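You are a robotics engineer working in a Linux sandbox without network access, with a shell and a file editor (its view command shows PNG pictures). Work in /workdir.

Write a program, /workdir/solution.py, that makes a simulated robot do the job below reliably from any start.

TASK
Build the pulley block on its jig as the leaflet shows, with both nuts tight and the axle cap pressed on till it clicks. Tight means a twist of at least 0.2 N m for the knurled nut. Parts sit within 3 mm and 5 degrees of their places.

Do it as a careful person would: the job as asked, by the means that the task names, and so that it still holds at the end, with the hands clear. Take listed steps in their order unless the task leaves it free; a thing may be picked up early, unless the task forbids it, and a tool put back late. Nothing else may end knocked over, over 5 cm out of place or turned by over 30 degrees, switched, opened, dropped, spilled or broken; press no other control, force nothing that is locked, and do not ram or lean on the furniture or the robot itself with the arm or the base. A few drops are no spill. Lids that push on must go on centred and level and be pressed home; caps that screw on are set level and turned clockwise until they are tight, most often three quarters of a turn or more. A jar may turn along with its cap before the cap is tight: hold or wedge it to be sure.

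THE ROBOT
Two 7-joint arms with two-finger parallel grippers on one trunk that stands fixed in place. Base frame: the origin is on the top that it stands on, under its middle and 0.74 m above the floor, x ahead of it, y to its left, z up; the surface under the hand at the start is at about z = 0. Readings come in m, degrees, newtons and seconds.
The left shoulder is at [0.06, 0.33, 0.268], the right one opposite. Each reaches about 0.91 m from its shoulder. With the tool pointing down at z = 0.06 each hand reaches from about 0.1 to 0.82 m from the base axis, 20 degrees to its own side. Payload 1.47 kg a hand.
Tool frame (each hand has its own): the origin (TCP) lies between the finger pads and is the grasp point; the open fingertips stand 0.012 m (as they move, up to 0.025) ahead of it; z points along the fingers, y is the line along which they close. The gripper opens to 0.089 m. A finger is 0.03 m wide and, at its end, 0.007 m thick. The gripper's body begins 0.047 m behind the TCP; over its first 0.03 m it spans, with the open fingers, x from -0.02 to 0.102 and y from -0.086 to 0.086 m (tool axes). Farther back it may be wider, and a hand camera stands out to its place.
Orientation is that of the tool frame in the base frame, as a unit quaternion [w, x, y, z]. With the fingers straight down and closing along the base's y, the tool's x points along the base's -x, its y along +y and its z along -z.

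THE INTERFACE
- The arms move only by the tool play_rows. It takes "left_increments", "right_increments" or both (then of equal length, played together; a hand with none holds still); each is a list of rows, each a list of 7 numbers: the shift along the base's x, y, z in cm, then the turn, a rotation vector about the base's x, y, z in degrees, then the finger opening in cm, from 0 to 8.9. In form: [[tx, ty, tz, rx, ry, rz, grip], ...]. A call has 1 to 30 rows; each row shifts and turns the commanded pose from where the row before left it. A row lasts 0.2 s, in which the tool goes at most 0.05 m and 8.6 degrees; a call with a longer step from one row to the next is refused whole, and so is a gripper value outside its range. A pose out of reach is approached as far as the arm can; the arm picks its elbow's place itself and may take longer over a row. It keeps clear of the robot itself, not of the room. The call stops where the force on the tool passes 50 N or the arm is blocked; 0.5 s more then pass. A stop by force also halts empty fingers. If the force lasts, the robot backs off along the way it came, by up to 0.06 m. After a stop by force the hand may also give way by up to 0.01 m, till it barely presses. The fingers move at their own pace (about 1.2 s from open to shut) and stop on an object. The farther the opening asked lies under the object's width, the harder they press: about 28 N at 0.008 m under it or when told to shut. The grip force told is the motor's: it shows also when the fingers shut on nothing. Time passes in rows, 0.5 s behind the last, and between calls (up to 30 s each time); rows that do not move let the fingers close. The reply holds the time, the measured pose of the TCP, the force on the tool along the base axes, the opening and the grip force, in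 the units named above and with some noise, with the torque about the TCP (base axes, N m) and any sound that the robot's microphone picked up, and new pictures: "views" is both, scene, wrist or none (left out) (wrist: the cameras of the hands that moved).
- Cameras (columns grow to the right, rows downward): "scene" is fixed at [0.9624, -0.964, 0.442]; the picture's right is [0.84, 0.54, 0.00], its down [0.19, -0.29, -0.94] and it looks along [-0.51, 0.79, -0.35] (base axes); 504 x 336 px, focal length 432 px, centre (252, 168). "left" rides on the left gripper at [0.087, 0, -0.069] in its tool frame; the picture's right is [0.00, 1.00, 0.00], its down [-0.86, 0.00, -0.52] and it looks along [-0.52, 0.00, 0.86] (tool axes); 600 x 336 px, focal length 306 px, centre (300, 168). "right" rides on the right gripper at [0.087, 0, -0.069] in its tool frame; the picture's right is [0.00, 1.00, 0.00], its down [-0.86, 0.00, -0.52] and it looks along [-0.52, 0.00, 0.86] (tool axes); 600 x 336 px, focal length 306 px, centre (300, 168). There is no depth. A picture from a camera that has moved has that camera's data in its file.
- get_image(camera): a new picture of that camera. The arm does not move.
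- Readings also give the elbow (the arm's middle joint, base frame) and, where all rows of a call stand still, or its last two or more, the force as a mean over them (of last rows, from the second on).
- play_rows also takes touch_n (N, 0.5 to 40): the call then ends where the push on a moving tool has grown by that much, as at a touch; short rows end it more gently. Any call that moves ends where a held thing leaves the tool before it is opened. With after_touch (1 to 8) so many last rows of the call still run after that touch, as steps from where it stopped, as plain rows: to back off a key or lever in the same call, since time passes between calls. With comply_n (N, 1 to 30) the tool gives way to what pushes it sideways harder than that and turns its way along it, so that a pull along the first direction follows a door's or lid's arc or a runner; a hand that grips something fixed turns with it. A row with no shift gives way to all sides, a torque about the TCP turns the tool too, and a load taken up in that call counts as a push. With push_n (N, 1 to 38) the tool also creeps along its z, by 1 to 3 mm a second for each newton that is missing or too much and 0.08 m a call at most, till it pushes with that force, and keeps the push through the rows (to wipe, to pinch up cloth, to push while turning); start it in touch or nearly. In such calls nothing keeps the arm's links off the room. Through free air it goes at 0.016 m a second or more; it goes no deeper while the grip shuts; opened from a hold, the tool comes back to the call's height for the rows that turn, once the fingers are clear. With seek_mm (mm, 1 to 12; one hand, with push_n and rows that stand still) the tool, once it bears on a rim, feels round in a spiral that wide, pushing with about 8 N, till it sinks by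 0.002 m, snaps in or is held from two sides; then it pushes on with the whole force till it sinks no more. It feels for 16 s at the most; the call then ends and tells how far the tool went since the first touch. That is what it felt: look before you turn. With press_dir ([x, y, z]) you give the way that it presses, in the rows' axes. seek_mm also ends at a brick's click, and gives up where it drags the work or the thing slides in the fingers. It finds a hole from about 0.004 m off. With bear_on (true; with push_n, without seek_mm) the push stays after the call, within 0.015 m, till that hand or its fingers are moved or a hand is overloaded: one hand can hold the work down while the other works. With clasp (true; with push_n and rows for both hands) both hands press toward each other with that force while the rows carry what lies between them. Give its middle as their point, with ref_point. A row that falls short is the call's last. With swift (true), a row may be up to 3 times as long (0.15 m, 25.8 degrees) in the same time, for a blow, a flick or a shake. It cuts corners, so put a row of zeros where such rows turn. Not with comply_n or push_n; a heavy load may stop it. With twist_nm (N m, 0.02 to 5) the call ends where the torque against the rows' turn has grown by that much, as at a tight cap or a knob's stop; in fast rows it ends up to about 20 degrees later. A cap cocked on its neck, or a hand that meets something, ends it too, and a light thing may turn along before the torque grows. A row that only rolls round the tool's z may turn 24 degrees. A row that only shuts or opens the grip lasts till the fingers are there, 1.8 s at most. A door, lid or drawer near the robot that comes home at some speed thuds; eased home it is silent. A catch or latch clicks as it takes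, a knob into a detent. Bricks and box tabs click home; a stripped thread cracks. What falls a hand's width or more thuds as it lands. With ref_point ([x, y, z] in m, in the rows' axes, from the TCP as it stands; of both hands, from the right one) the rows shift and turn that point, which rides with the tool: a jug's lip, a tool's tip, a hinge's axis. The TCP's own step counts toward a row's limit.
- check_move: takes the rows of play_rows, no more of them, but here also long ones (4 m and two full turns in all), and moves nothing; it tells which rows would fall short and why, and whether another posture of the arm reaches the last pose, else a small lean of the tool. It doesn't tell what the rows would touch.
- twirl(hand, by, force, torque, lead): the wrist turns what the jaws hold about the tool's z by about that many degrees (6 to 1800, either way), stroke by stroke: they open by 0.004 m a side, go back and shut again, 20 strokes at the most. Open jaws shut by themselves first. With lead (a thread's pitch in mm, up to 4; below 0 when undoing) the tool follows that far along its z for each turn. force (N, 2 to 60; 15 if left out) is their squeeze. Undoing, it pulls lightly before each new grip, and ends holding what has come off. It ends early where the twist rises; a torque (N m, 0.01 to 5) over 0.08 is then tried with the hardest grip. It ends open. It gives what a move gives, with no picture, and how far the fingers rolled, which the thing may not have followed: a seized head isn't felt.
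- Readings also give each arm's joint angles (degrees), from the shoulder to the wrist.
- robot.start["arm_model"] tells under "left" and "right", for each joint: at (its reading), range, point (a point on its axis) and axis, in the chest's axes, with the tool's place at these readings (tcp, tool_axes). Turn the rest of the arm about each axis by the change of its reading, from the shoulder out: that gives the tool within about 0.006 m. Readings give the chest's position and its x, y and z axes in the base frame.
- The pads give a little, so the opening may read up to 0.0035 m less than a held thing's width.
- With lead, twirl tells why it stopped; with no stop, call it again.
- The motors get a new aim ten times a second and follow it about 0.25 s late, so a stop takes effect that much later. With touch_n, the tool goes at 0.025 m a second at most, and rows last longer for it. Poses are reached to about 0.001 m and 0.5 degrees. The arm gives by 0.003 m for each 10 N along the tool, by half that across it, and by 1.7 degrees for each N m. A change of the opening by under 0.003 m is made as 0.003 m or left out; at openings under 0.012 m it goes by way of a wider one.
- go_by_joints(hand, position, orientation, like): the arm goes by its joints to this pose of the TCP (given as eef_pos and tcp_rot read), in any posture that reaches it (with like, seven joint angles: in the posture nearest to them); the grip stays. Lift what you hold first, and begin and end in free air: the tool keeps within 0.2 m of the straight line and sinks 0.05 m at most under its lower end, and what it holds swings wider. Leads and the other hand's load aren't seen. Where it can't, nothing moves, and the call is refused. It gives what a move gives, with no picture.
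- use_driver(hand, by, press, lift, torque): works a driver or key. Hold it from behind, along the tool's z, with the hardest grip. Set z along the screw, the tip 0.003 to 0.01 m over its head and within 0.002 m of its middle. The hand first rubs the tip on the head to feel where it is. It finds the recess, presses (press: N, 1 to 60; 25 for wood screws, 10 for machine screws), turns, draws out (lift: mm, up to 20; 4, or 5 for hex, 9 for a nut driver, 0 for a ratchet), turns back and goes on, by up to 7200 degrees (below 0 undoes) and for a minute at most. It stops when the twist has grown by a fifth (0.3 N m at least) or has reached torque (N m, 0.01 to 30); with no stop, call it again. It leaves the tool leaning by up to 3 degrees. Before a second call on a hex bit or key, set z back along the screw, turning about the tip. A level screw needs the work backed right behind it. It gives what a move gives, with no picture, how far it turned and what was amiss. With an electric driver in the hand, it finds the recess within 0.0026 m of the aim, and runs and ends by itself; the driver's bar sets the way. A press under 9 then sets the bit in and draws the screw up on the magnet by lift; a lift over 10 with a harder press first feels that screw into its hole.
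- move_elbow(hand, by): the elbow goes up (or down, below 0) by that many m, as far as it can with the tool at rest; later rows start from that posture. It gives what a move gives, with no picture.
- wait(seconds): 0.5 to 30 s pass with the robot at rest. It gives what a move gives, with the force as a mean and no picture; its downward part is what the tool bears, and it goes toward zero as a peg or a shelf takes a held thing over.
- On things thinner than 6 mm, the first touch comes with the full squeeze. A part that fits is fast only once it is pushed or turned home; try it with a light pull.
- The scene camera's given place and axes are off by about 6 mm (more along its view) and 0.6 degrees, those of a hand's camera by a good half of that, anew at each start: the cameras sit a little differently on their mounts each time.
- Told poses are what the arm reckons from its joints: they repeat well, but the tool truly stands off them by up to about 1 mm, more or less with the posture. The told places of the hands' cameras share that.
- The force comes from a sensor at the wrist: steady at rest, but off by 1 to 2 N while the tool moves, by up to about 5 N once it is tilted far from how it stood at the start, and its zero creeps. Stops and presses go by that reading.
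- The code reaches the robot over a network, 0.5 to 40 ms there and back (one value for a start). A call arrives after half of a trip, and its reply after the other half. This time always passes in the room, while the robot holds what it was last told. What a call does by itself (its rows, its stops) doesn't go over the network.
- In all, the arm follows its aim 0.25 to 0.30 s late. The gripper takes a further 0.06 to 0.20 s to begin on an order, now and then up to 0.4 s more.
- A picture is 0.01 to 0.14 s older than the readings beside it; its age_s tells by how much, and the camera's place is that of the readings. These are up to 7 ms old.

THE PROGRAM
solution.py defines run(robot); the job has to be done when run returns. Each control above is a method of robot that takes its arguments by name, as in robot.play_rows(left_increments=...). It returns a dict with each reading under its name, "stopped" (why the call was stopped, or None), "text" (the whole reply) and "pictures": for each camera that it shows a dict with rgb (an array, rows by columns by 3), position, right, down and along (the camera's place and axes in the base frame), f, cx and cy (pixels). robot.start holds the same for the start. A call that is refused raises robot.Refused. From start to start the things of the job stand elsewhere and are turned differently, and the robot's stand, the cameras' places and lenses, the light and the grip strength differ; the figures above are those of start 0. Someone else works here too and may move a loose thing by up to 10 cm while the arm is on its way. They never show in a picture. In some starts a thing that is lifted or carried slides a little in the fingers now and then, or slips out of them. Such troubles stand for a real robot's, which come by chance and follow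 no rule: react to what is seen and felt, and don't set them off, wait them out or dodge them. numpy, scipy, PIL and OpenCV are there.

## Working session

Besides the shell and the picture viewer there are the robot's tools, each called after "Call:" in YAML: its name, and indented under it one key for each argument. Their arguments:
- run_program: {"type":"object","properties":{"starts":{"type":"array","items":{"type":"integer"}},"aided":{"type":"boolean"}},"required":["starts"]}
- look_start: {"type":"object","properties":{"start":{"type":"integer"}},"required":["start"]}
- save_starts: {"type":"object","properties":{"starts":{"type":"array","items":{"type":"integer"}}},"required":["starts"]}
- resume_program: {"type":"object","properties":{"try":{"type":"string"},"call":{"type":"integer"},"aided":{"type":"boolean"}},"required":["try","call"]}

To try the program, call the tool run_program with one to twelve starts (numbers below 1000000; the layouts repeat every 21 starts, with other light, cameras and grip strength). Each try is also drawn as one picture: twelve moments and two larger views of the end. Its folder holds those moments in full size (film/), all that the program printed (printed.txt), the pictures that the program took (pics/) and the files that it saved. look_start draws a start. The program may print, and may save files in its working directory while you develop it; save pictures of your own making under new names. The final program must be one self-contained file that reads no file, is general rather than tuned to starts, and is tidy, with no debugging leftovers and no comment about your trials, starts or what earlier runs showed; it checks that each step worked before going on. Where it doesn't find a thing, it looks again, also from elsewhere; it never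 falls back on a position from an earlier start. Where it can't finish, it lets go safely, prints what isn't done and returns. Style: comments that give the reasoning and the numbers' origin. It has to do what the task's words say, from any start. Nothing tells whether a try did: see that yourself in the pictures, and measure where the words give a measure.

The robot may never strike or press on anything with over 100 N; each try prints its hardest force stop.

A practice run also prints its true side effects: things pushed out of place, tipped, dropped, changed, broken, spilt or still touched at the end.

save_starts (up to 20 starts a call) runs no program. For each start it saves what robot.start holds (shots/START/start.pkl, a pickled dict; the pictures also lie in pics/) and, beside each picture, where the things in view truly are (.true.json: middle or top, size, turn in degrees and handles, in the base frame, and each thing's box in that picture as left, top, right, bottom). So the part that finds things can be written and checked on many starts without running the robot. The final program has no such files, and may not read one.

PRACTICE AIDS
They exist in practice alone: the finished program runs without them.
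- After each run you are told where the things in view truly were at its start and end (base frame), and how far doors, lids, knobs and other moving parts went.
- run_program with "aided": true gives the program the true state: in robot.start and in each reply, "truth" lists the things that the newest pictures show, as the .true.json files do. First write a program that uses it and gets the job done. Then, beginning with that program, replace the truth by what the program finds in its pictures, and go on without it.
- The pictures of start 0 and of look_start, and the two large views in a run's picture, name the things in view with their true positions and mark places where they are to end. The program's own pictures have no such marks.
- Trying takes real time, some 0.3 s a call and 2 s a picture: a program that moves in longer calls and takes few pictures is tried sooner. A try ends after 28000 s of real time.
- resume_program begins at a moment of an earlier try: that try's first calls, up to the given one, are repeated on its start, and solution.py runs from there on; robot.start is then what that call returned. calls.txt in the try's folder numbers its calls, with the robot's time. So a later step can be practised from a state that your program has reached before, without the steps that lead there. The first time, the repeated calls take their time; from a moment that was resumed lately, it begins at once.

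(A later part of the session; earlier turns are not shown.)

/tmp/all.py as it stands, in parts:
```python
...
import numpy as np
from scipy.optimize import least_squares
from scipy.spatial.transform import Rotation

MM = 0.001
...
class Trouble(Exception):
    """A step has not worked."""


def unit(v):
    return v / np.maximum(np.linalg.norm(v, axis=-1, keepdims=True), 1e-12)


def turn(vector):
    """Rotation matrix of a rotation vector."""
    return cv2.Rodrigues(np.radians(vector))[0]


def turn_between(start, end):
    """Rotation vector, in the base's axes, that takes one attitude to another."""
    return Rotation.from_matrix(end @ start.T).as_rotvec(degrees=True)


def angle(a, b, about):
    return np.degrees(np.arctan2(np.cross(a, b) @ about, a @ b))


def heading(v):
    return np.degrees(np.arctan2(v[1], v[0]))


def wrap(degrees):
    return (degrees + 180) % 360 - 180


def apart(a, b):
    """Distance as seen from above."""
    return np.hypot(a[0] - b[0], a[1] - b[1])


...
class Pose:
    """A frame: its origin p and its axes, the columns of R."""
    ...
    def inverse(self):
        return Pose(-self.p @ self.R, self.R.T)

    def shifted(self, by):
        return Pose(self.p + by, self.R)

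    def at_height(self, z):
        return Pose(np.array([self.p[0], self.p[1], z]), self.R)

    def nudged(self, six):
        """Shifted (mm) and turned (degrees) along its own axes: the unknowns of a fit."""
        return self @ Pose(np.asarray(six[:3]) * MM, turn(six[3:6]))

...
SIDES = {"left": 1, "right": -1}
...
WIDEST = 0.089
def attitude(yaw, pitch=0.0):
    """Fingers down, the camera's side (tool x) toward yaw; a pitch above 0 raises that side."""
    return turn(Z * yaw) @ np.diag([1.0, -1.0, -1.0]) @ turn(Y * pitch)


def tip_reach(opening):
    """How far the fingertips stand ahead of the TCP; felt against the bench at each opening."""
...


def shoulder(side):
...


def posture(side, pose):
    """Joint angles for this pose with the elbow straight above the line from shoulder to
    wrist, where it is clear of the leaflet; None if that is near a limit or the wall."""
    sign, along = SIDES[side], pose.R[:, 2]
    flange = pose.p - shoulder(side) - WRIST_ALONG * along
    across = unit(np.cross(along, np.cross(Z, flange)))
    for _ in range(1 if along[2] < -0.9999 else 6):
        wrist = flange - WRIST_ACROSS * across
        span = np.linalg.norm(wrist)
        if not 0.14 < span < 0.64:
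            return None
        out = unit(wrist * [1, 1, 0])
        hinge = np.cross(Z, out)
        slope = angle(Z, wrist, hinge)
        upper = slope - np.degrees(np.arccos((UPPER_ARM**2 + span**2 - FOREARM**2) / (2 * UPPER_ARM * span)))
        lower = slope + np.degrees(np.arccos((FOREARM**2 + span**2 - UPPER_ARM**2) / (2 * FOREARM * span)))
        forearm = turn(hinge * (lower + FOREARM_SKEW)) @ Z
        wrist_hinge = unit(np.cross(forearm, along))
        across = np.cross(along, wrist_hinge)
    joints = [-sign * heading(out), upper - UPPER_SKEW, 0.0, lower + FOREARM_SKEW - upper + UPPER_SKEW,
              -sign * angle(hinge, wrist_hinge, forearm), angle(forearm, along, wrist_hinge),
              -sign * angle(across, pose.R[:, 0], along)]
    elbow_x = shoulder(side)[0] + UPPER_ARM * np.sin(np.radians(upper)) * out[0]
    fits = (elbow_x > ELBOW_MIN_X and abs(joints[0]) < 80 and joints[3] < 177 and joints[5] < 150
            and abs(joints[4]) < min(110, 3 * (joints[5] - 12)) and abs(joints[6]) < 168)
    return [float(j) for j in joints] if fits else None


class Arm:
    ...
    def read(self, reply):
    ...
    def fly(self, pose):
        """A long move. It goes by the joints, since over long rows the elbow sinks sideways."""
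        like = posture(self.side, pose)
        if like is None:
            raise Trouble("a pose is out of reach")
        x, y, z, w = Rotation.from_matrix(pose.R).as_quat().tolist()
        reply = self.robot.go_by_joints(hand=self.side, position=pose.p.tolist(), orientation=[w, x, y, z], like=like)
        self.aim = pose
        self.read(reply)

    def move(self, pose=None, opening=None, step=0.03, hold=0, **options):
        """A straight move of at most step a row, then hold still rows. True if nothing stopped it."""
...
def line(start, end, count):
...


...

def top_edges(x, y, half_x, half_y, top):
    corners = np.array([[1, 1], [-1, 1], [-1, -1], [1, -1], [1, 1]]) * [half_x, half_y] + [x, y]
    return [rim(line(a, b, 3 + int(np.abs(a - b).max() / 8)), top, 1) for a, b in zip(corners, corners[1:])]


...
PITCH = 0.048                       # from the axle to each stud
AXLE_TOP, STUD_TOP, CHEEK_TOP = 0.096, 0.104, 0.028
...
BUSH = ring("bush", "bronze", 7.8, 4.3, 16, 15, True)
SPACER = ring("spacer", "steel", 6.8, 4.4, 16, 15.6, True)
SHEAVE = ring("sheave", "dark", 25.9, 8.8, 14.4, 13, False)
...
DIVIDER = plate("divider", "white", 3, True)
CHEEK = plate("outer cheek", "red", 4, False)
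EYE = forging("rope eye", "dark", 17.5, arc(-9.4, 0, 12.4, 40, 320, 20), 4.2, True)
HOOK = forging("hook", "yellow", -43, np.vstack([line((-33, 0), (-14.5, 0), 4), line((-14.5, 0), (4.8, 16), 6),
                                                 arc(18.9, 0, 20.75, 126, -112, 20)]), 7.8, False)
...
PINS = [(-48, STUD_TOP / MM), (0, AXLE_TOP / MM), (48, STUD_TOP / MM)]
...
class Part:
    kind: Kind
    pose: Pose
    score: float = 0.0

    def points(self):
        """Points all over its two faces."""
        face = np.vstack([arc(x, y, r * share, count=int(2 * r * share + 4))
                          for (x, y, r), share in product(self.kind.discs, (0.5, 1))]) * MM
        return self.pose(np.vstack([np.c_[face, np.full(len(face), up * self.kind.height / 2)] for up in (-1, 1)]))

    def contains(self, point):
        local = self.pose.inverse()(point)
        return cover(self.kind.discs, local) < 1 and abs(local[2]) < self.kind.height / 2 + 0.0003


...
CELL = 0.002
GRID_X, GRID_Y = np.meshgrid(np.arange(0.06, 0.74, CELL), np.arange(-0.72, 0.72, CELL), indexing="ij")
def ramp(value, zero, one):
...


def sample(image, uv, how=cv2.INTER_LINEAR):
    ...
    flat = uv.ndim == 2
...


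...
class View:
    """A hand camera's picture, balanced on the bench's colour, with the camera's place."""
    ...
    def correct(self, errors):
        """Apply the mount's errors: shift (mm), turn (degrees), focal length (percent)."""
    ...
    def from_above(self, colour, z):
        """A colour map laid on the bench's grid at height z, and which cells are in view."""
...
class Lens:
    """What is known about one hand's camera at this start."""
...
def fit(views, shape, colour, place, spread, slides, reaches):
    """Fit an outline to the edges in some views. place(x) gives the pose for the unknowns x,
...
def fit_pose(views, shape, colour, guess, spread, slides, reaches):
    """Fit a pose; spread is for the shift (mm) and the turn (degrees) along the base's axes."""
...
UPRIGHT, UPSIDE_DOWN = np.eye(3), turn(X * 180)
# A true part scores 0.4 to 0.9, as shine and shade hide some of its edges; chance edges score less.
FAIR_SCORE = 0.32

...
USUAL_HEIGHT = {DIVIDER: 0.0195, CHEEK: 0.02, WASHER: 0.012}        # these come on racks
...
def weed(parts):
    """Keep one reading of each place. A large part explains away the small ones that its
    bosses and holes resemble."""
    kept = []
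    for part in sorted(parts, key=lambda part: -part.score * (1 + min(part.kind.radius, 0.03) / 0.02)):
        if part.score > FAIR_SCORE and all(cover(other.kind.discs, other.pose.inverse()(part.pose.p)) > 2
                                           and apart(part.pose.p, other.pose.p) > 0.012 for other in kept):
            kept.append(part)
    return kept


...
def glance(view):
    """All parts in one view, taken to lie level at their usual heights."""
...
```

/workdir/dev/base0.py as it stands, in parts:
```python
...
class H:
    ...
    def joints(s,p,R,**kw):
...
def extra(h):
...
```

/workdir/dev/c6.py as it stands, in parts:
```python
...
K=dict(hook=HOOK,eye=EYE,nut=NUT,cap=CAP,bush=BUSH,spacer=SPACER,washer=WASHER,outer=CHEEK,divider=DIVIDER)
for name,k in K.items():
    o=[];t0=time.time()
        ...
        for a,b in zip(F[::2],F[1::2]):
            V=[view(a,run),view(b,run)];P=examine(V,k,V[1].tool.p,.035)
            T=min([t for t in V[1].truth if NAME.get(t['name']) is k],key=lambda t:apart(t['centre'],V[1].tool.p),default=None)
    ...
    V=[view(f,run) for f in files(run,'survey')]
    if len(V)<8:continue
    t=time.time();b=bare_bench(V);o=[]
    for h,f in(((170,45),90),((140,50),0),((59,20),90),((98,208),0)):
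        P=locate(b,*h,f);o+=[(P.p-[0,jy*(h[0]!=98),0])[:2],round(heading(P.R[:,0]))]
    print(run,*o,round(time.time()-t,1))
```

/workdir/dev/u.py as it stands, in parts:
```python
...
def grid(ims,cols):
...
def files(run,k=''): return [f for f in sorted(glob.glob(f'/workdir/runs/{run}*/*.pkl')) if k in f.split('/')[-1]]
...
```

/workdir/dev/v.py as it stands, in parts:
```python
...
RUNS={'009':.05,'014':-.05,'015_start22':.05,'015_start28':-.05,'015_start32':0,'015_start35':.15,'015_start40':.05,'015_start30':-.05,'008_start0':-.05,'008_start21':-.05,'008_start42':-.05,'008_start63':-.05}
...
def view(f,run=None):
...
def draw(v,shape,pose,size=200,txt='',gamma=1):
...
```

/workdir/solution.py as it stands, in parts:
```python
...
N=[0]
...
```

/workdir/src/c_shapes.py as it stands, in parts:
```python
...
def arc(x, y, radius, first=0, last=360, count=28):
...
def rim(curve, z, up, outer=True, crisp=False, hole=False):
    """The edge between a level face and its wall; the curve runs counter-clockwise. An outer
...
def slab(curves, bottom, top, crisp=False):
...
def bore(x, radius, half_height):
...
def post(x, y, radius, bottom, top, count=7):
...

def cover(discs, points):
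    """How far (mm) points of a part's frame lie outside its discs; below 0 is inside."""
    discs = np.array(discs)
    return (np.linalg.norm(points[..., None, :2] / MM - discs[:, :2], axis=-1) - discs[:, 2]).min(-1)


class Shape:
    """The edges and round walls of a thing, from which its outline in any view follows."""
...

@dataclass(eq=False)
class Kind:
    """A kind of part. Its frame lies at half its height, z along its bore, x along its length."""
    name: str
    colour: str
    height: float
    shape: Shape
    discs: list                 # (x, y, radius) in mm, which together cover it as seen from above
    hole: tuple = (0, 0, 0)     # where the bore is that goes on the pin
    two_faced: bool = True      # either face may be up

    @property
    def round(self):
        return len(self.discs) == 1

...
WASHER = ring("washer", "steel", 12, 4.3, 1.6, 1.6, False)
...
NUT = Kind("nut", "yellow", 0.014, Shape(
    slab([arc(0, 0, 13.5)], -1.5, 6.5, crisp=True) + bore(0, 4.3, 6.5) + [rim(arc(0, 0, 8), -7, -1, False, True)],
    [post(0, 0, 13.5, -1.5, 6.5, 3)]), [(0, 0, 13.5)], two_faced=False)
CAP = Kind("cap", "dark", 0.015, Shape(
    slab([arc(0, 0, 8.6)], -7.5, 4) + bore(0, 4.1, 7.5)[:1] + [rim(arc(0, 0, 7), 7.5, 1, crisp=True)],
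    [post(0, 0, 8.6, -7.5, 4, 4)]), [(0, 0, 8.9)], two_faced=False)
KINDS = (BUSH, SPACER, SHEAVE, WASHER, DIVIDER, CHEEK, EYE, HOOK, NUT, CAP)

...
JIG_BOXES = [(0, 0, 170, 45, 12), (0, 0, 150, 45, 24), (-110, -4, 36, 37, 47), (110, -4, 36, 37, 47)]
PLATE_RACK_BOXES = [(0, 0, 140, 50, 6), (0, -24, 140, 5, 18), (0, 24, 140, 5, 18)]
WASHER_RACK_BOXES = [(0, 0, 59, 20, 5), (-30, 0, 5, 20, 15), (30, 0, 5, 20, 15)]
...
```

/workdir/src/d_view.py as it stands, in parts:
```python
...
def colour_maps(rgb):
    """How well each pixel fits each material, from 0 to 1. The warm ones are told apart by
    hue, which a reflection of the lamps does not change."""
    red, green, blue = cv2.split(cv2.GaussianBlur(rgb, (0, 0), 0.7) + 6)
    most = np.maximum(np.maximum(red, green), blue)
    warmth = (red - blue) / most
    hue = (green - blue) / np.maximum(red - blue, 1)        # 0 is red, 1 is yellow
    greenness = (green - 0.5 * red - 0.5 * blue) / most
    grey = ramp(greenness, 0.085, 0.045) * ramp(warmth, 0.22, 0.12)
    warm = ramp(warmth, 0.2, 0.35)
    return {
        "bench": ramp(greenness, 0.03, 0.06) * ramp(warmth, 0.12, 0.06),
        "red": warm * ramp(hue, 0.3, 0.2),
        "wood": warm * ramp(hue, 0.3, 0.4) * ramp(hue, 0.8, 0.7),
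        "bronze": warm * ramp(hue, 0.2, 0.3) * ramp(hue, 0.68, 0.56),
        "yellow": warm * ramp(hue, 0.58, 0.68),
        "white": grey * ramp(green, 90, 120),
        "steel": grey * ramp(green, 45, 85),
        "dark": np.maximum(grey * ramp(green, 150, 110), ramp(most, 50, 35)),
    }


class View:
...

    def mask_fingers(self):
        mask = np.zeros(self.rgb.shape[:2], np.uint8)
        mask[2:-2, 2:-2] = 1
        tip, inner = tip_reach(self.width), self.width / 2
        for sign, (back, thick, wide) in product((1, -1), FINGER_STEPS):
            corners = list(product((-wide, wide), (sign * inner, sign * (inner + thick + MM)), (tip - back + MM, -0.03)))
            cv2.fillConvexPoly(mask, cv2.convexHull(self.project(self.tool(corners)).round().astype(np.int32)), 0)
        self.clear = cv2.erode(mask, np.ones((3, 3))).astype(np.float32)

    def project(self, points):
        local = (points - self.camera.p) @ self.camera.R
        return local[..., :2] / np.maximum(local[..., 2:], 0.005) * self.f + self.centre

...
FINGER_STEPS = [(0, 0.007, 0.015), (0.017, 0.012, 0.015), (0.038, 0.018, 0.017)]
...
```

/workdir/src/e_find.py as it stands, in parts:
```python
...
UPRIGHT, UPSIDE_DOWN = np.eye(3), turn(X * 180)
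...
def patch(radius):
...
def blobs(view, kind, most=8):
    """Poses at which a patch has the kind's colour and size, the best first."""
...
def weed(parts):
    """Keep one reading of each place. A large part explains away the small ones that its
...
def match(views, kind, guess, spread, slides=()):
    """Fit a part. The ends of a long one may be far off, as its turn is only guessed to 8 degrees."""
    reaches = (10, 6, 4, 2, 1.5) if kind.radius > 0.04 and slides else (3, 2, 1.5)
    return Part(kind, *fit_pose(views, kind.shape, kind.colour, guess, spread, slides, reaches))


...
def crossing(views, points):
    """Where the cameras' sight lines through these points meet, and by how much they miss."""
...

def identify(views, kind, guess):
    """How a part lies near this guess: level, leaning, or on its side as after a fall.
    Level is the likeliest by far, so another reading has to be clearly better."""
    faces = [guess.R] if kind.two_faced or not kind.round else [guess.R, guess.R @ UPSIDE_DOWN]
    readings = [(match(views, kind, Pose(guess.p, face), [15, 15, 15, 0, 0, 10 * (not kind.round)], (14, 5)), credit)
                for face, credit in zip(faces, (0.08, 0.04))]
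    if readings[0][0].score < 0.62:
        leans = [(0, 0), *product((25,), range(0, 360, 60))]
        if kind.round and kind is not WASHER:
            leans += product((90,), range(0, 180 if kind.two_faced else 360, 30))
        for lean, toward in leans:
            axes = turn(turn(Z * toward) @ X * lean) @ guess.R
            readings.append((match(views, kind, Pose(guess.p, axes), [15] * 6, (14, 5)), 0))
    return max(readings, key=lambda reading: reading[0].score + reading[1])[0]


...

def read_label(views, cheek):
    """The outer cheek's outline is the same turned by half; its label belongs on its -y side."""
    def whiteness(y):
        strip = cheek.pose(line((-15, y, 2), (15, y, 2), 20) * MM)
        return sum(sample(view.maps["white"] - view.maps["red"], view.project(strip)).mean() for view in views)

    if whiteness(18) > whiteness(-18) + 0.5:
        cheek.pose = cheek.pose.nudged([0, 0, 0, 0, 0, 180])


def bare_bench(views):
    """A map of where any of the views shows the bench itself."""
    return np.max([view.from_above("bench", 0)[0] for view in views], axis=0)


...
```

View /workdir/view/a.png

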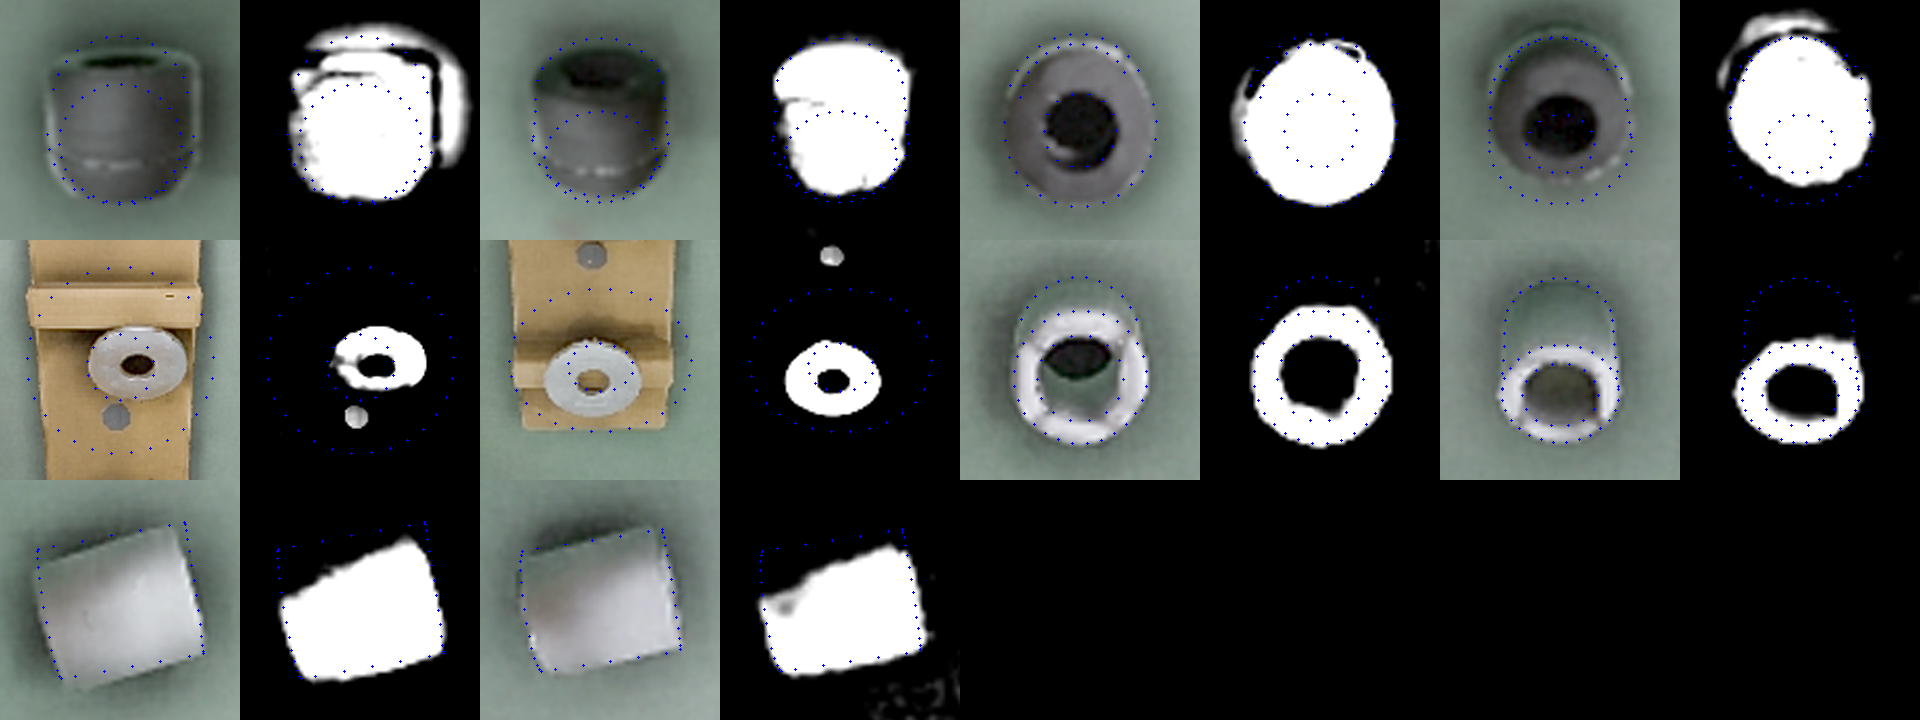

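```bash
cd /workdir && python - <<'E'
s=open('src/e_find.py').read()
old=s[s.index('def identify('):s.index('def read_label(')]
s=s.replace(old,'''def identify(views, kind, guess, floors):
    """How a part lies near this guess: level on one of these floors, or, as after a fall, on
    its side or leaning. The less likely a reading, the more clearly it has to fit best."""
    def reading(axes, z, spread, doubt):
        sight = guess.p - views[-1].camera.p
        part = match(views, kind, Pose(guess.p + sight * (z - guess.p[2]) / sight[2], axes), spread, (12, 4))
        return part.score - doubt, part

    level = [10, 10, 0, 0, 0, 10 * (not kind.round)]
    readings = [reading(guess.R, floor + kind.height / 2, level, 0) for floor in floors]
    if kind in (NUT, CAP):
        readings += [reading(UPSIDE_DOWN, floor + kind.height / 2, level, 0.03) for floor in floors]
    if all(score < (0.7 if kind.height < 0.005 else 0.55) for score, _ in readings):
        readings.append(reading(guess.R, guess.p[2], [15] * 3 + [15 * (kind.radius > 0.01)] * 3, 0.06))
        readings += [reading(turn(turn(Z * toward) @ X * 25) @ guess.R, guess.p[2], [15] * 6, 0.1)
                     for toward in range(0, 360, 60)]
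        if kind.round and kind is not WASHER:
            readings += [reading(turn(Z * toward) @ turn(Y * 90), floor + kind.radius, [10, 10, 0, 0, 0, 15], 0.03)
                         for floor, toward in product(floors, range(0, 180 if kind.two_faced else 360, 15))]
    return max(readings, key=lambda scored: scored[0])[1]


def examine(views, kind, near, within, ground):
    """The parts of one kind that two views agree on. ground holds the points of all that is known."""
    parts = []
    for first, second in product(*[blobs(view, kind) for view in views]):
        point, miss = crossing(views, [first.p, second.p])
        if miss < 0.003 + kind.radius / 10 and -0.012 < point[2] < 0.12 and apart(point, near) < within:
            tops = np.unique(np.append(ground[apart(ground.T, point) < kind.radius + 0.004, 2], 0).round(3))
            floors = tops[np.abs(tops + kind.height / 2 - point[2]) < 0.014 + kind.radius / 5]
            parts.append(identify(views, kind, Pose(point, second.R), floors))
    return weed([part for part in parts if part.points()[:, 2].min() > -0.004])


''')
s=s.replace("    reaches = (10, 6, 4, 2, 1.5) if kind.radius > 0.04 and slides else (3, 2, 1.5)","    reaches = (10, 6, 4, 2, 1.5) if kind.radius > 0.04 and slides else (3, 2, 1.5, 1.5)")
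old=s[s.index('def bare_bench('):]
s=s.replace(old,'''def mosaic(views, colour, z):
    """A map of where any of the views shows this colour, taken to lie at height z."""
    return np.max([view.from_above(colour, z)[0] for view in views], axis=0)


def locate(views, colour, half, facing, beside=None):
    """Where a rectangle of this colour and these half sizes (mm) lies with bare bench round it.
    Its x axis is the one nearer to facing. beside is a fixture that it is not."""
    bare = mosaic(views, "bench", 0)
    solid = mosaic(views, colour, 0.01) * (1 - bare)
    if beside:
        solid[beside.spans(np.dstack([GRID_X, GRID_Y, 0 * GRID_X]), 0.01)] = 0
    cells = patch(np.hypot(*half) * MM + 0.016)

    def best_place(yaw):
        outside = (np.abs(cells @ turn(Z * yaw))[..., :2] / MM - half).max(-1)
        core = ramp(outside, 1, -1)
        answer = sum(cv2.filter2D(image, -1, np.float32(area / area.sum()), borderType=cv2.BORDER_CONSTANT)
                     for image, area in ((solid - bare, core), (bare, (outside < 12) - core)))
        return answer.max(), yaw, answer.argmax()

    rough = max(map(best_place, range(facing - 90, facing + 90, 10)))[1]
    likeness, yaw, cell = max(map(best_place, range(rough - 6, rough + 7)))
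    if likeness < 0.9:      # of 2; plates hide half of their rack, and the leaflet the bench behind it
        raise Trouble("the jig, the racks and the leaflet were not all found")
    return Pose(np.array([GRID_X.flat[cell], GRID_Y.flat[cell], 0]), turn(Z * yaw))
''')
open('src/e_find.py','w').write(s)
s=open('src/c_shapes.py').read()
old=s[s.index('CAP = '):s.index('KINDS =')]
s=s.replace(old,'''CAP = Kind("cap", "dark", 0.015, Shape(
    [rim(arc(0, 0, 8.1), -7.5, -1, crisp=True), rim(arc(0, 0, 7), 7.5, 1, crisp=True), bore(0, 4.2, 6.5)[0]],
    [post(0, 0, 8.3, -7.5, 4, 5)]), [(0, 0, 8.9)], two_faced=False)
''')
s+='''

@dataclass(eq=False)
class Fixture:
    """The jig or a rack. The first of its boxes is its board."""
    boxes: list
    pose: Pose

    def points(self):
        return self.pose(np.vstack([sheet(*box, 2.5) for box in self.boxes]))

    def spans(self, points, margin):
        return (np.abs(self.pose.inverse()(points)[..., :2]) < np.multiply(self.boxes[0][2:4], MM) + margin).all(-1)
'''
s=s.replace('''def cover(''','''def sheet(x, y, half_x, half_y, top, spacing):
    """Points all over a level rectangle, its edges included."""
    steps = [np.linspace(-half, half, int(2 * half / spacing) + 2) for half in (half_x, half_y)]
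    return (np.array(list(product(*steps, [top]))) + [x, y, 0]) * MM


def cover(''')
open('src/c_shapes.py','w').write(s)
s=open('dev/c6.py').read()
s=s.replace("P=examine(V,k,V[1].tool.p,.035)","P=examine(V,k,V[1].tool.p,.035,G(RUNS[run]))").replace("for name,k in K.items():","G=lambda jy:np.vstack([Fixture(B,P).points() for B,P in((WASHER_RACK_BOXES,Pose(np.array([.383,jy-.105,0]),turn(Z*90))),(PLATE_RACK_BOXES,Pose(np.array([.445,jy-.27,0]),turn(Z*0))),(JIG_BOXES,Pose(np.array([.48,jy,0]),turn(Z*90))))])\nfor name,k in K.items():")
s=s.replace("b=bare_bench(V);o=[]","o=[];J=None").replace("P=locate(b,*h,f);","P=locate(V,'white' if h[0]==98 else 'wood',h,f,J);J=J or Fixture(JIG_BOXES,P);")
open('dev/c6.py','w').write(s)
E
cd dev && python c6.py
```

```text
hook 0.7 73/e1.1 74/e0.3 76/e0.5 72/e0.9 77/e0.8
eye 0.3 51/e0.6 48/e0.3 52/e0.3
nut 0.1 67/e-1.0
cap 0.4 62/e-1.0 37/e-1.0/t90:None 34/e-1.0/t21:None
bush 0.2 61/e0.6 51/e1.0/t90:90 51/e0.7/t0:180 57/e0.9 58/e0.5 64/e0.9 64/e0.5 67/e0.8 61/e0.9/t90:90 61/e0.7 66/e1.5 62/e0.7 57/e1.2/t0:180 64/e0.9 61/e0.3/t0:180 64/e0.6 65/e0.5
spacer 0.2 65/e0.5 NONEstart84/032_spacer1 NONEstart84/036_spacer2 70/e0.3 69/e0.8 70/e0.1 71/e0.4 65/e0.6 69/e0.3 70/e0.2 71/e0.4 64/e0.8 66/e1.2 68/e0.9 56/e1.2/t90:90 65/e0.7 65/e1.1 69/e0.4 68/e0.4 65/e1.0 58/e0.7/t0:180
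washer 0.2 76/e0.7 88/e0.6 NONE_start28/018_washer 83/e46.6/t0:27 91/e0.3 90/e61.5 90/e0.3 87/e41.8 90/e0.3 85/e44.0
outer 0.5 82/e0.3 85/e0.1 85/e0.5 85/e0.7 86/e0.4
divider 0.5 90/e0.7 89/e0.5 88/e0.9 90/e0.6 91/e0.8Traceback (most recent call last):
  File "/workdir/dev/c6.py", line 22, in <module>
    P=locate(V,'white' if h[0]==98 else 'wood',h,f,J);J=J or Fixture(JIG_BOXES,P);o+=[(P.p-[0,jy*(h[0]!=98),0])[:2],round(heading(P.R[:,0]))]
  File "/tmp/all.py", line 720, in locate
    raise Trouble("the jig, the racks and the leaflet were not all found")
all.Trouble: the jig, the racks and the leaflet were not all found
```

```bash
cd /workdir/dev && cat > t.py <<'E'
from v import *
import all as A
ims=[]
for run,key,i,k,g in(('014','cap1_look',0,CAP,Pose(np.array([.424,.537,.0089]),turn(Z*-5)@turn(Y*90))),('014','cap2_look',0,CAP,Pose(np.array([.426,.539,.0075]),UPSIDE_DOWN)),('015_start28','washer_look',0,WASHER,None)):
    V=[view(f,run) for f in files(run,key)[i:i+2]]
    if g is None:
        for a,b in product(*[blobs(v,k) for v in V]):
            p,m=crossing(V,[a.p,b.p])
            if m<.006 and apart(p,V[1].tool.p)<.03: print(p,m);P=identify(V,k,Pose(p,np.eye(3)),[.005,.015]);print(P.score,P.pose.p,P.pose.tilt);g=P.pose if p[2]<.03 else g
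    P=match(V,k,g,[10,10,0,0,0,15],(12,4));print(P.score,P.pose.p)
    for v in V:
        ims.append(draw(v,k.shape,P.pose,240,gamma=.6))
V=[view(f,'009') for f in files('009','survey')]
M=np.dstack([mosaic(V,'white',.01),mosaic(V,'bench',0),mosaic(V,'wood',.01)])[::-1,::-1]*255
cv2.imwrite('../view/a.png',np.vstack([grid(ims,6),cv2.resize(M,None,fx=2,fy=2)]))
E
python t.py
```

```text
0.37622971756251045 [0.423 0.537 0.009]
0.2614599894656015 [0.428 0.539 0.007]
[ 0.38  -0.195  0.089] 0.0020685660621594607
0.8362277829613487 [ 0.383 -0.125  0.016] 0.0Traceback (most recent call last):
  File "/workdir/dev/t.py", line 10, in <module>
    P=match(V,k,g,[10,10,0,0,0,15],(12,4));print(P.score,P.pose.p)
  File "/tmp/all.py", line 636, in match
    return Part(kind, *fit_pose(views, kind.shape, kind.colour, guess, spread, slides, reaches))
                       ~~~~~~~~^^^^^^^^^^^^^^^^^^^^^^^^^^^^^^^^^^^^^^^^^^^^^^^^^^^^^^^^^^^^^^^^
  File "/tmp/all.py", line 561, in fit_pose
    x, score = fit(views, shape, colour, place, spread, slides, reaches)
               ~~~^^^^^^^^^^^^^^^^^^^^^^^^^^^^^^^^^^^^^^^^^^^^^^^^^^^^^^
  File "/tmp/all.py", line 524, in fit
    pose, aims = place(x), []
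                 ~~~~~^^^
  File "/tmp/all.py", line 559, in place
    return Pose(guess.p + x[:3] * MM, turn(x[3:]) @ guess.R)
                ^^^^^^^
AttributeError: 'NoneType' object has no attribute 'p'
```

```bash
cd /workdir/dev && python - <<'E'
s=open('t.py').read()
s=s.replace("    P=match(V,k,g,[10,10,0,0,0,15]","    if g is None:\n        t=[t for t in V[1].truth if 'flat w' in t['name']][0];print(t,[b.p for b in blobs(V[1],k)]);g=Pose(np.array(t['centre']),turn(X*-27))\n    P=match(V,k,g,[10,10,0,0,0,15]")
open('t.py','w').write(s)
E
python t.py
```

```text
0.37622971756251045 [0.423 0.537 0.009]
0.2614599894656015 [0.428 0.539 0.007]
[ 0.38  -0.195  0.089] 0.0020685660621594607
0.8362277829613487 [ 0.383 -0.125  0.016] 0.0
{'name': 'flat washer', 'centre': [0.378, -0.171, 0.011], 'size': [0.024, 0.024, 0.002], 'yaw': 88.0, 'tilt': 27, 'foot_top_z': [0.005, 0.018]} [array([ 0.384, -0.12 ,  0.012]), array([ 0.14 , -0.016,  0.012]), array([ 0.292, -0.22 ,  0.012]), array([ 0.212, -0.164,  0.012]), array([ 0.29 , -0.166,  0.012]), array([ 0.242, -0.222,  0.012]), array([ 0.21 , -0.02 ,  0.012]), array([ 0.288, -0.12 ,  0.012])]
0.7043074646001168 [ 0.378 -0.171  0.011][ WARN:0@1.575] global loadsave.cpp:1063 imwrite_ Unsupported depth image for selected encoder is fallbacked to CV_8U.
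```

View /workdir/view/a.png

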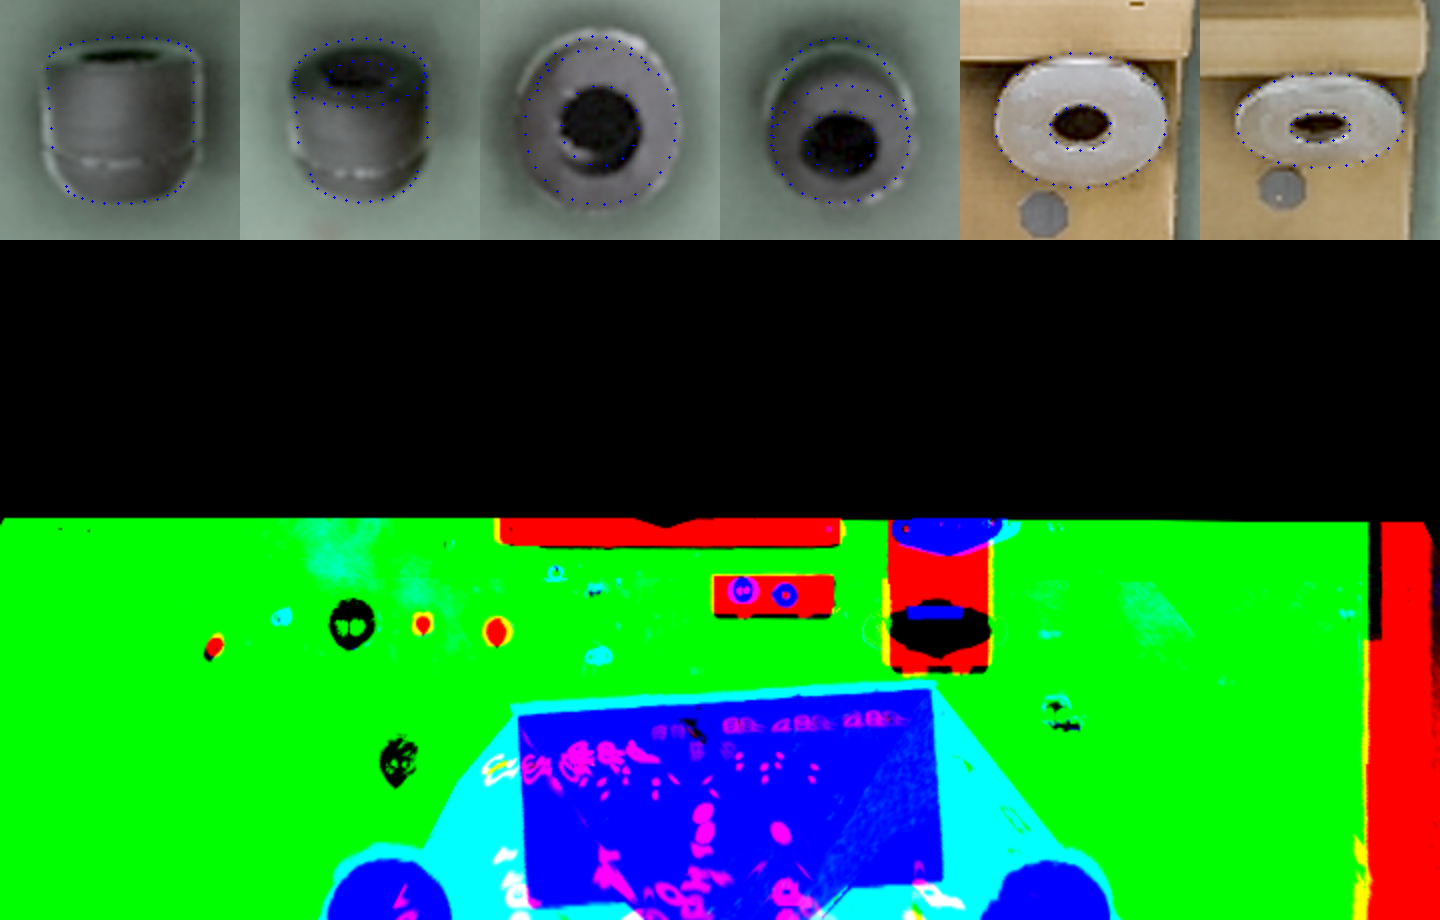

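```bash
cd /workdir && python - <<'E'
s=open('src/c_shapes.py').read()
s=s.replace('''[rim(arc(0, 0, 8.1), -7.5, -1, crisp=True), rim(arc(0, 0, 7), 7.5, 1, crisp=True), bore(0, 4.2, 6.5)[0]],
    [post(0, 0, 8.3, -7.5, 4, 5)])''','''slab([arc(0, 0, 8.6, count=16)], -7, 4) + [rim(arc(0, 0, 7), 7.5, 1, crisp=True)] + 2 * bore(0, 4.4, 7)[:1],
    [post(0, 0, 8.6, -7, 4, 4)])''')
open('src/c_shapes.py','w').write(s)
s=open('src/d_view.py').read()
s=s.replace("ramp(warmth, 0.22, 0.12)","ramp(warmth, 0.3, 0.18)")
old=s[s.index('    def mask_fingers('):s.index('    def project(')]
s=s.replace(old,'''    def mask(self, corners):
        """Disregard the pixels that this convex body takes up."""
        hull = cv2.convexHull(self.project(corners).round().astype(np.int32))
        cv2.polylines(cv2.fillConvexPoly(self.clear, hull, 0), [hull], True, 0, 2)

    def mask_fingers(self):
        self.clear = np.zeros(self.rgb.shape[:2], np.float32)
        self.clear[3:-3, 3:-3] = 1
        tip, inner = tip_reach(self.width), self.width / 2
        for sign, (back, thick, wide) in product((1, -1), FINGER_STEPS):
            across = (sign * inner, sign * (inner + thick + MM))
            self.mask(self.tool(list(product((-wide, wide), across, (tip - back + MM, -0.03)))))

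''')
open('src/d_view.py','w').write(s)
E
cd dev && sed -i "s/    if len(V)<8:continue/    if len(V)<8 or run=='009':continue/" c6.py && python c6.py | cut -c1-200
```

```text
hook 1.0 73/e1.1 74/e0.3 76/e0.5 72/e0.9 77/e0.8
eye 0.5 51/e0.6 48/e0.3 52/e0.3
nut 0.2 67/e-1.0
cap 0.4 59/e-1.0 33/e-1.0/t90:None 42/e-1.0/t180:None
bush 0.2 61/e0.6 51/e1.0/t90:90 51/e0.7/t0:180 57/e0.9 58/e0.5 64/e0.9 64/e0.5 67/e0.8 61/e0.9/t90:90 61/e0.7 66/e1.5 62/e0.7 57/e1.2/t0:180 64/e0.9 61/e0.3/t0:180 64/e0.6 65/e0.5
spacer 0.2 65/e0.5 NONEstart84/032_spacer1 NONEstart84/036_spacer2 70/e0.3 69/e0.8 70/e0.1 71/e0.4 65/e0.6 69/e0.3 70/e0.2 71/e0.4 64/e0.8 66/e1.2 68/e0.9 56/e1.2/t90:90 65/e0.7 65/e1.1 69/e0.4 68/e0.
washer 0.3 76/e0.7 88/e0.6 74/e0.5/t29:27 83/e46.6/t0:27 91/e0.3 90/e61.5 90/e0.3 87/e41.8 90/e0.3 85/e44.0
outer 0.4 82/e0.3 85/e0.1 85/e0.5 85/e0.7 86/e0.4
divider 0.5 90/e0.7 89/e0.5 88/e0.9 90/e0.6 91/e0.8
014 [0.48 0.  ] 90 [ 0.444 -0.272] 0 [ 0.382 -0.106] 89 [ 0.188 -0.026] 4 4.7
015_start22 [0.48 0.  ] 90 [ 0.444 -0.27 ] 0 [ 0.382 -0.104] 89 [0.176 0.01 ] 5 4.4
015_start28 [0.48 0.  ] 90 [ 0.444 -0.27 ] 0 [ 0.382 -0.106] 91 [ 0.194 -0.02 ] 1 4.2
015_start32 [ 0.478 -0.002] 90 [ 0.444 -0.27 ] -1 [ 0.382 -0.106] 89 [0.19 0.01] -1 4.0
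015_start35 [ 0.48  -0.002] 90 [ 0.444 -0.274] -1 [ 0.382 -0.108] 91 [0.184 0.062] -4 4.0
015_start40 [ 0.48  -0.002] 90 [ 0.446 -0.272] 0 [ 0.382 -0.106] 89 [ 0.196 -0.03 ] 1 4.9
015_start30 [0.48 0.  ] 90 [ 0.442 -0.27 ] 0 [ 0.382 -0.106] 91 [0.172 0.012] 2 5.9
```

```bash
cd /workdir && python - <<'E'
s=open('src/b_arm.py').read()
s=s.replace('''def posture(side, pose):
    """Joint angles for this pose with''','''@dataclass(eq=False)
class Posture:
    joints: list
    wrist: np.ndarray


def posture(side, pose):
    """The posture for this pose with''')
s=s.replace("    return [float(j) for j in joints] if fits else None","    return Posture([float(j) for j in joints], wrist + shoulder(side)) if fits else None")
s=s.replace('''        reply = self.robot.go_by_joints(hand=self.side, position=pose.p.tolist(), orientation=[w, x, y, z], like=like)
        self.aim = pose
        self.read(reply)
''','''        self.read(self.robot.go_by_joints(hand=self.side, position=pose.p.tolist(), orientation=[w, x, y, z],
                                          like=like.joints))
        if self.stopped:
            raise Trouble(self.stopped)
        self.aim = pose
''')
open('src/b_arm.py','w').write(s)
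s=open('src/c_shapes.py').read()
old=s[s.index('def top_edges('):s.index('def sheet(')]
s=s.replace(old,'''def board(x, y, half_x, half_y, top):
    corners = np.array([[1, 1], [-1, 1], [-1, -1], [1, -1], [1, 1]]) * [half_x, half_y] + [x, y]
    return slab([line(a, b, 12) for a, b in zip(corners, corners[1:])], 0, top)


''')
open('src/c_shapes.py','w').write(s)
E
sed -i 's/^FAIR_SCORE = 0.32/FAIR_SCORE = 0.3/' src/e_find.py
cat > src/f_bench.py <<'E'


# ---------------------------------------------------------------- what stands where

# At this height of the TCP a held part passes 25 mm over the studs.
HOVER = 0.16
# The leaflet stands like a tent: half sizes of its footprint, and its profile from back to front (mm).
LEAFLET_HALF, LEAFLET_PROFILE = (98, 208), ([-98, -50, 98], [0, 265, 0])
ARM_FOOT_RADIUS, WRIST_RADIUS = 0.065, 0.05


def room(points, pose, opening, width):
    """The least distance from the points to the gripper while it closes from opening to width.
    What is lower than the fingertips is ground, and does not count."""
    tip, half = tip_reach(width), opening / 2
    lowest = pose(list(product((-0.015, 0.015), (-half, half), [tip])))[:, 2].min()
    if lowest < -0.0003:
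        return lowest
    local = pose.inverse()(points[points[:, 2] > lowest + 0.0003])
    local[:, 1] = np.abs(local[:, 1])
    local = local[(local[:, 1] < 0.11) & (np.abs(local[:, 0] - 0.025) < 0.1)]
    boxes = [([-wide, width / 2, -0.047], [wide, half + thick, tip - back]) for back, thick, wide in FINGER_STEPS]
    boxes += [([-0.02, -1, -0.2], [0.102, max(0.052, half + 0.042), -0.047]),      # body and camera
              ([-0.055, -1, -0.2], [0, 0.035, -0.07])]                             # cable socket and flange
    return min(np.maximum(low - local, local - high).max(1).min(initial=0.02) for low, high in boxes)


def nearest_pose(side, pose, allowed=lambda pose: True):
    """The nearest pose on the line from the shoulder that the arm can take, or None."""
    out = unit((pose.p - shoulder(side)) * [1, 1, 0])
    tries = (pose.shifted(out * cm / 100) for cm in sorted(range(-14, 25), key=abs))
    return next((near for near in tries if posture(side, near) and allowed(near)), None)


class Bench:
    """The fixtures, the loose parts and those on the jig, as found in the pictures."""

    def __init__(self, views, jig):
        self.bare = mosaic(views, "bench", 0)
        self.jig, self.racks = Fixture(JIG_BOXES, jig), []
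        for boxes in (WASHER_RACK_BOXES, PLATE_RACK_BOXES):
            rough = locate(views, "wood", boxes[0][2:4], 0, self.jig)
            pose, _ = fit_pose(views, Shape(board(*boxes[0])), "wood", rough, [3, 3, 0, 0, 0, 2], (), (4, 2, 2))
            self.racks.append(Fixture(boxes, pose))
        tent = sheet(0, 0, *LEAFLET_HALF, 0, 4)
        tent[:, 2] = np.interp(tent[:, 0] / MM, *LEAFLET_PROFILE) * MM
        self.tall = [locate(views, "white", LEAFLET_HALF, 0)(tent)]
        self.tall += [column(shoulder(side), ARM_FOOT_RADIUS, 0.1) for side in SIDES]
        pins = [column(jig([x * MM, 0, 0]), 0.004, top * MM) for x, top in PINS]
        self.fixed = np.vstack(self.tall + pins + [fixture.points() for fixture in [self.jig] + self.racks])
        self.built = [Part(CHEEK, jig.at_height(CHEEK_TOP - CHEEK.height / 2))]
        self.loose = []
        for view in views:
            self.note(view)

    def points(self, near, without=()):
        points = np.vstack([self.fixed] + [part.points() for part in self.loose + self.built if part not in without])
        return points[apart(points.T, near) < 0.36]

    def can_lie(self, part, view):
        """Parts lie on wood or have bench beside them; the floor and the robot have neither."""
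        around = np.c_[arc(*part.pose.p[:2], part.kind.radius + 0.01), np.zeros(28)]
        return (sample(view.maps["bench"] * view.clear, view.project(around)).mean() > 0.25
                or any(fixture.spans(part.pose.p, 0.01) for fixture in [self.jig] + self.racks))

    def mask(self, view):
        for body in self.tall:
            view.mask(body[(body - view.camera.p) @ view.camera.R[:, 2] > 0.02])

    def note(self, view):
        """Bring the list of loose parts up to date with one view; someone may have moved one."""
        def gone(part):
            uv = view.project(part.points())
            return sample(view.maps["bench"] * view.clear, uv).mean() > 0.9

        self.mask(view)
        seen = [part for part in glance(view) if self.can_lie(part, view) and not self.jig.spans(part.pose.p, 0.003)
                and (part.kind in USUAL_HEIGHT or not any(rack.spans(part.pose.p, 0.003) for rack in self.racks))]
        self.loose = weed([part for part in self.loose if not gone(part)] + seen)

    def study(self, views, kind, near, within):
        """The loose parts of one kind near a place, measured from two views; they replace what was known."""
        for view in views:
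            self.mask(view)
        ground = np.vstack([fixture.points() for fixture in [self.jig] + self.racks] + [part.points() for part in self.built])
        larger = [part for part in self.loose if part.kind.radius > 1.5 * kind.radius]
        parts = [part for part in examine(views, kind, near, within, ground) if self.can_lie(part, views[-1])
                 and not any(other.contains(part.pose.p) for other in self.built + larger if other.kind.radius >= kind.radius)]
        for part in parts:
            part.sure = True
            if kind is CHEEK:
                read_label(views, part)
            self.loose = [other for other in self.loose if apart(other.pose.p, part.pose.p) > 0.012] + [part]
        return parts

    def hover(self, side, pose):
        """A pose above this one, between which the arm can fly and the hand turn: its camera
        sweeps a circle of 0.115 m from 0.047 m over the TCP, or lower if the hand leans."""
        pose = pose.at_height(max(HOVER, pose.p[2] + 0.02))
        high = self.fixed[self.fixed[:, 2] > pose.p[2] + (0.035 if pose.tilt > 175 else -0.01)]
        return nearest_pose(side, pose, lambda near: apart(high.T, near.p).min(initial=1) > 0.125)

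    def way_up(self, side, pose):
        """From a pose at a part: clear of its neighbours, where the camera has a good view, and hovering."""
        return [nearest_pose(side, pose.shifted(Z * 0.025)), nearest_pose(side, pose.shifted(Z * 0.055)),
                self.hover(side, pose.shifted(Z * 0.04))]

    def passable(self, side, pose, opening, points):
        """Is the way up free, for the gripper and for the wrist, which comes low if the hand leans far?"""
        way = self.way_up(side, pose)
        if not all(way):
            return False
        wrist = posture(side, pose).wrist
        if min(wrist[2], np.linalg.norm(points - wrist, axis=1).min()) < WRIST_RADIUS + 0.005:
            return False
        between = [start.shifted((end.p - start.p) * share) for start, end in zip([pose] + way, way) for share in (0.5, 1)]
        return all(room(points, at, opening, opening) > 0 for at in between)

    def free_places(self, kind):
        """Where a part can be put down to be gripped anew. A washer is too thin for the pads
        unless it lies on a rail."""
        loose = np.vstack([part.points() for part in self.loose + self.built])
        if kind is WASHER:
            rails = [rack.pose([(x + along) * MM, y * MM, top * MM]) for rack in self.racks
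                     for x, y, half, _, top in rack.boxes[1:] for along in ((-90, -30, 30) if half > 100 else (0,))]
            return [place for place in rails if apart(loose.T, place).min() > 0.022]
        wide = 2 * int((kind.radius + 0.025) / CELL) + 1
        free = cv2.blur(self.bare, (wide, wide)) > 0.9
        places = np.dstack([GRID_X, GRID_Y, 0 * GRID_X])[::15, ::15][free[::15, ::15]]
        taken = np.vstack([self.fixed, loose])
        return [place for place in places if apart(taken.T, place).min() > kind.radius + 0.035]
E
cat > src/g_plan.py <<'E'


# ---------------------------------------------------------------- choosing grips

@dataclass(eq=False)
class Step:
    """One part of the leaflet: its kind, its pin (0 is the axle) and the height that it rests on."""
    kind: Kind
    pin: int
    seat: float

    def __str__(self):
        return f"{self.kind.name} on the {('axle', 'left stud', 'right stud')[self.pin]} at {self.seat / MM:.0f} mm"

    def target(self, jig):
        return jig @ Pose(np.array([self.pin * PITCH, 0, self.seat + self.kind.height / 2]) - self.kind.hole, UPRIGHT)

    def tool_pose(self, side, jig, hold):
        """Where the tool stands when a part with this pose in it is seated, or None. Round
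        parts go in with the fingers on either side of the row of pins."""
        target = self.target(jig)
        if self.kind.round:
            axis = hold.R[:, 2] * -np.sign(hold.R[2, 2])
            level = turn(np.degrees(np.cross(axis, -Z)))
            poses = [Pose(target.p - axes @ hold.p, axes) for axes in (jig.R @ attitude(yaw) @ level for yaw in (0, 180))]
        else:
            poses = [target.nudged([0, 0, 0, 0, 0, yaw]) @ hold.inverse() for yaw in (0, 180 * (self.kind is DIVIDER))]
        poses = [pose for pose in poses if posture(side, pose) and posture(side, pose.at_height(HOVER))]
        return min(poses, key=lambda pose: abs(posture(side, pose).joints[6]), default=None)


@dataclass(eq=False)
class Grip:
    """A way to hold a part, in mm."""
    width: float
    depth: float                    # how far the fingertips should reach below the part's middle
    least: float                    # and how far they must: the pads end 2 mm short of them
    plays: tuple = (12, 6)          # how much wider the jaws come down
    point: tuple = (0, 0, 0)
    yaws: tuple = tuple(range(0, 180, 15))     # of the closing line, from the part's y
    firm: bool = True               # if not, it only serves to bring the part to a better place


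# The eye and the hook are held close to their centres of mass, or they droop between the pads.
GRIPS = {
    BUSH: [Grip(15.4, 3, -1)], SPACER: [Grip(13.6, 2, -1)], SHEAVE: [Grip(51.5, 5.5, 0, (10, 6))],
    NUT: [Grip(26.5, 4, -1)], CAP: [Grip(17.5, 4.5, -1)], WASHER: [Grip(24, 4.8, 3, (10, 6))],
    DIVIDER: [Grip(58, 5.5, 1, (9, 5), yaws=(0,))], CHEEK: [Grip(58, 6, 1.5, (9, 5), yaws=(0,))],
    EYE: [Grip(32.5, 6, 3, (10, 6), (-9.4, 0, 0), (0, 15, -15, 30, -30)),
          Grip(17.6, 6, 0, (10, 6), (17.5, 0, 0), (0,), firm=False)],
    HOOK: [Grip(17, 6, 3, (5.5,), (-0.6, 11.2, 0), (37,)),
           Grip(57, 6, 3, (10, 6), (18.9, 0, 0), (0, 15, -15), firm=False)],
}
# A washer that lies flat slips from under the pads. The corners of the fingers get hold of it
# if they are pressed on the ground, with the hand leaning by 30 degrees or more.
CORNER_PINCH = Grip(22, 1.2, 0, (10,), firm=False)
# The camera limits how far the hand can lean one way close to the bench, the cable socket the other way.
PITCH_RANGE = (-30, 65)


@dataclass(eq=False)
class Grasp:
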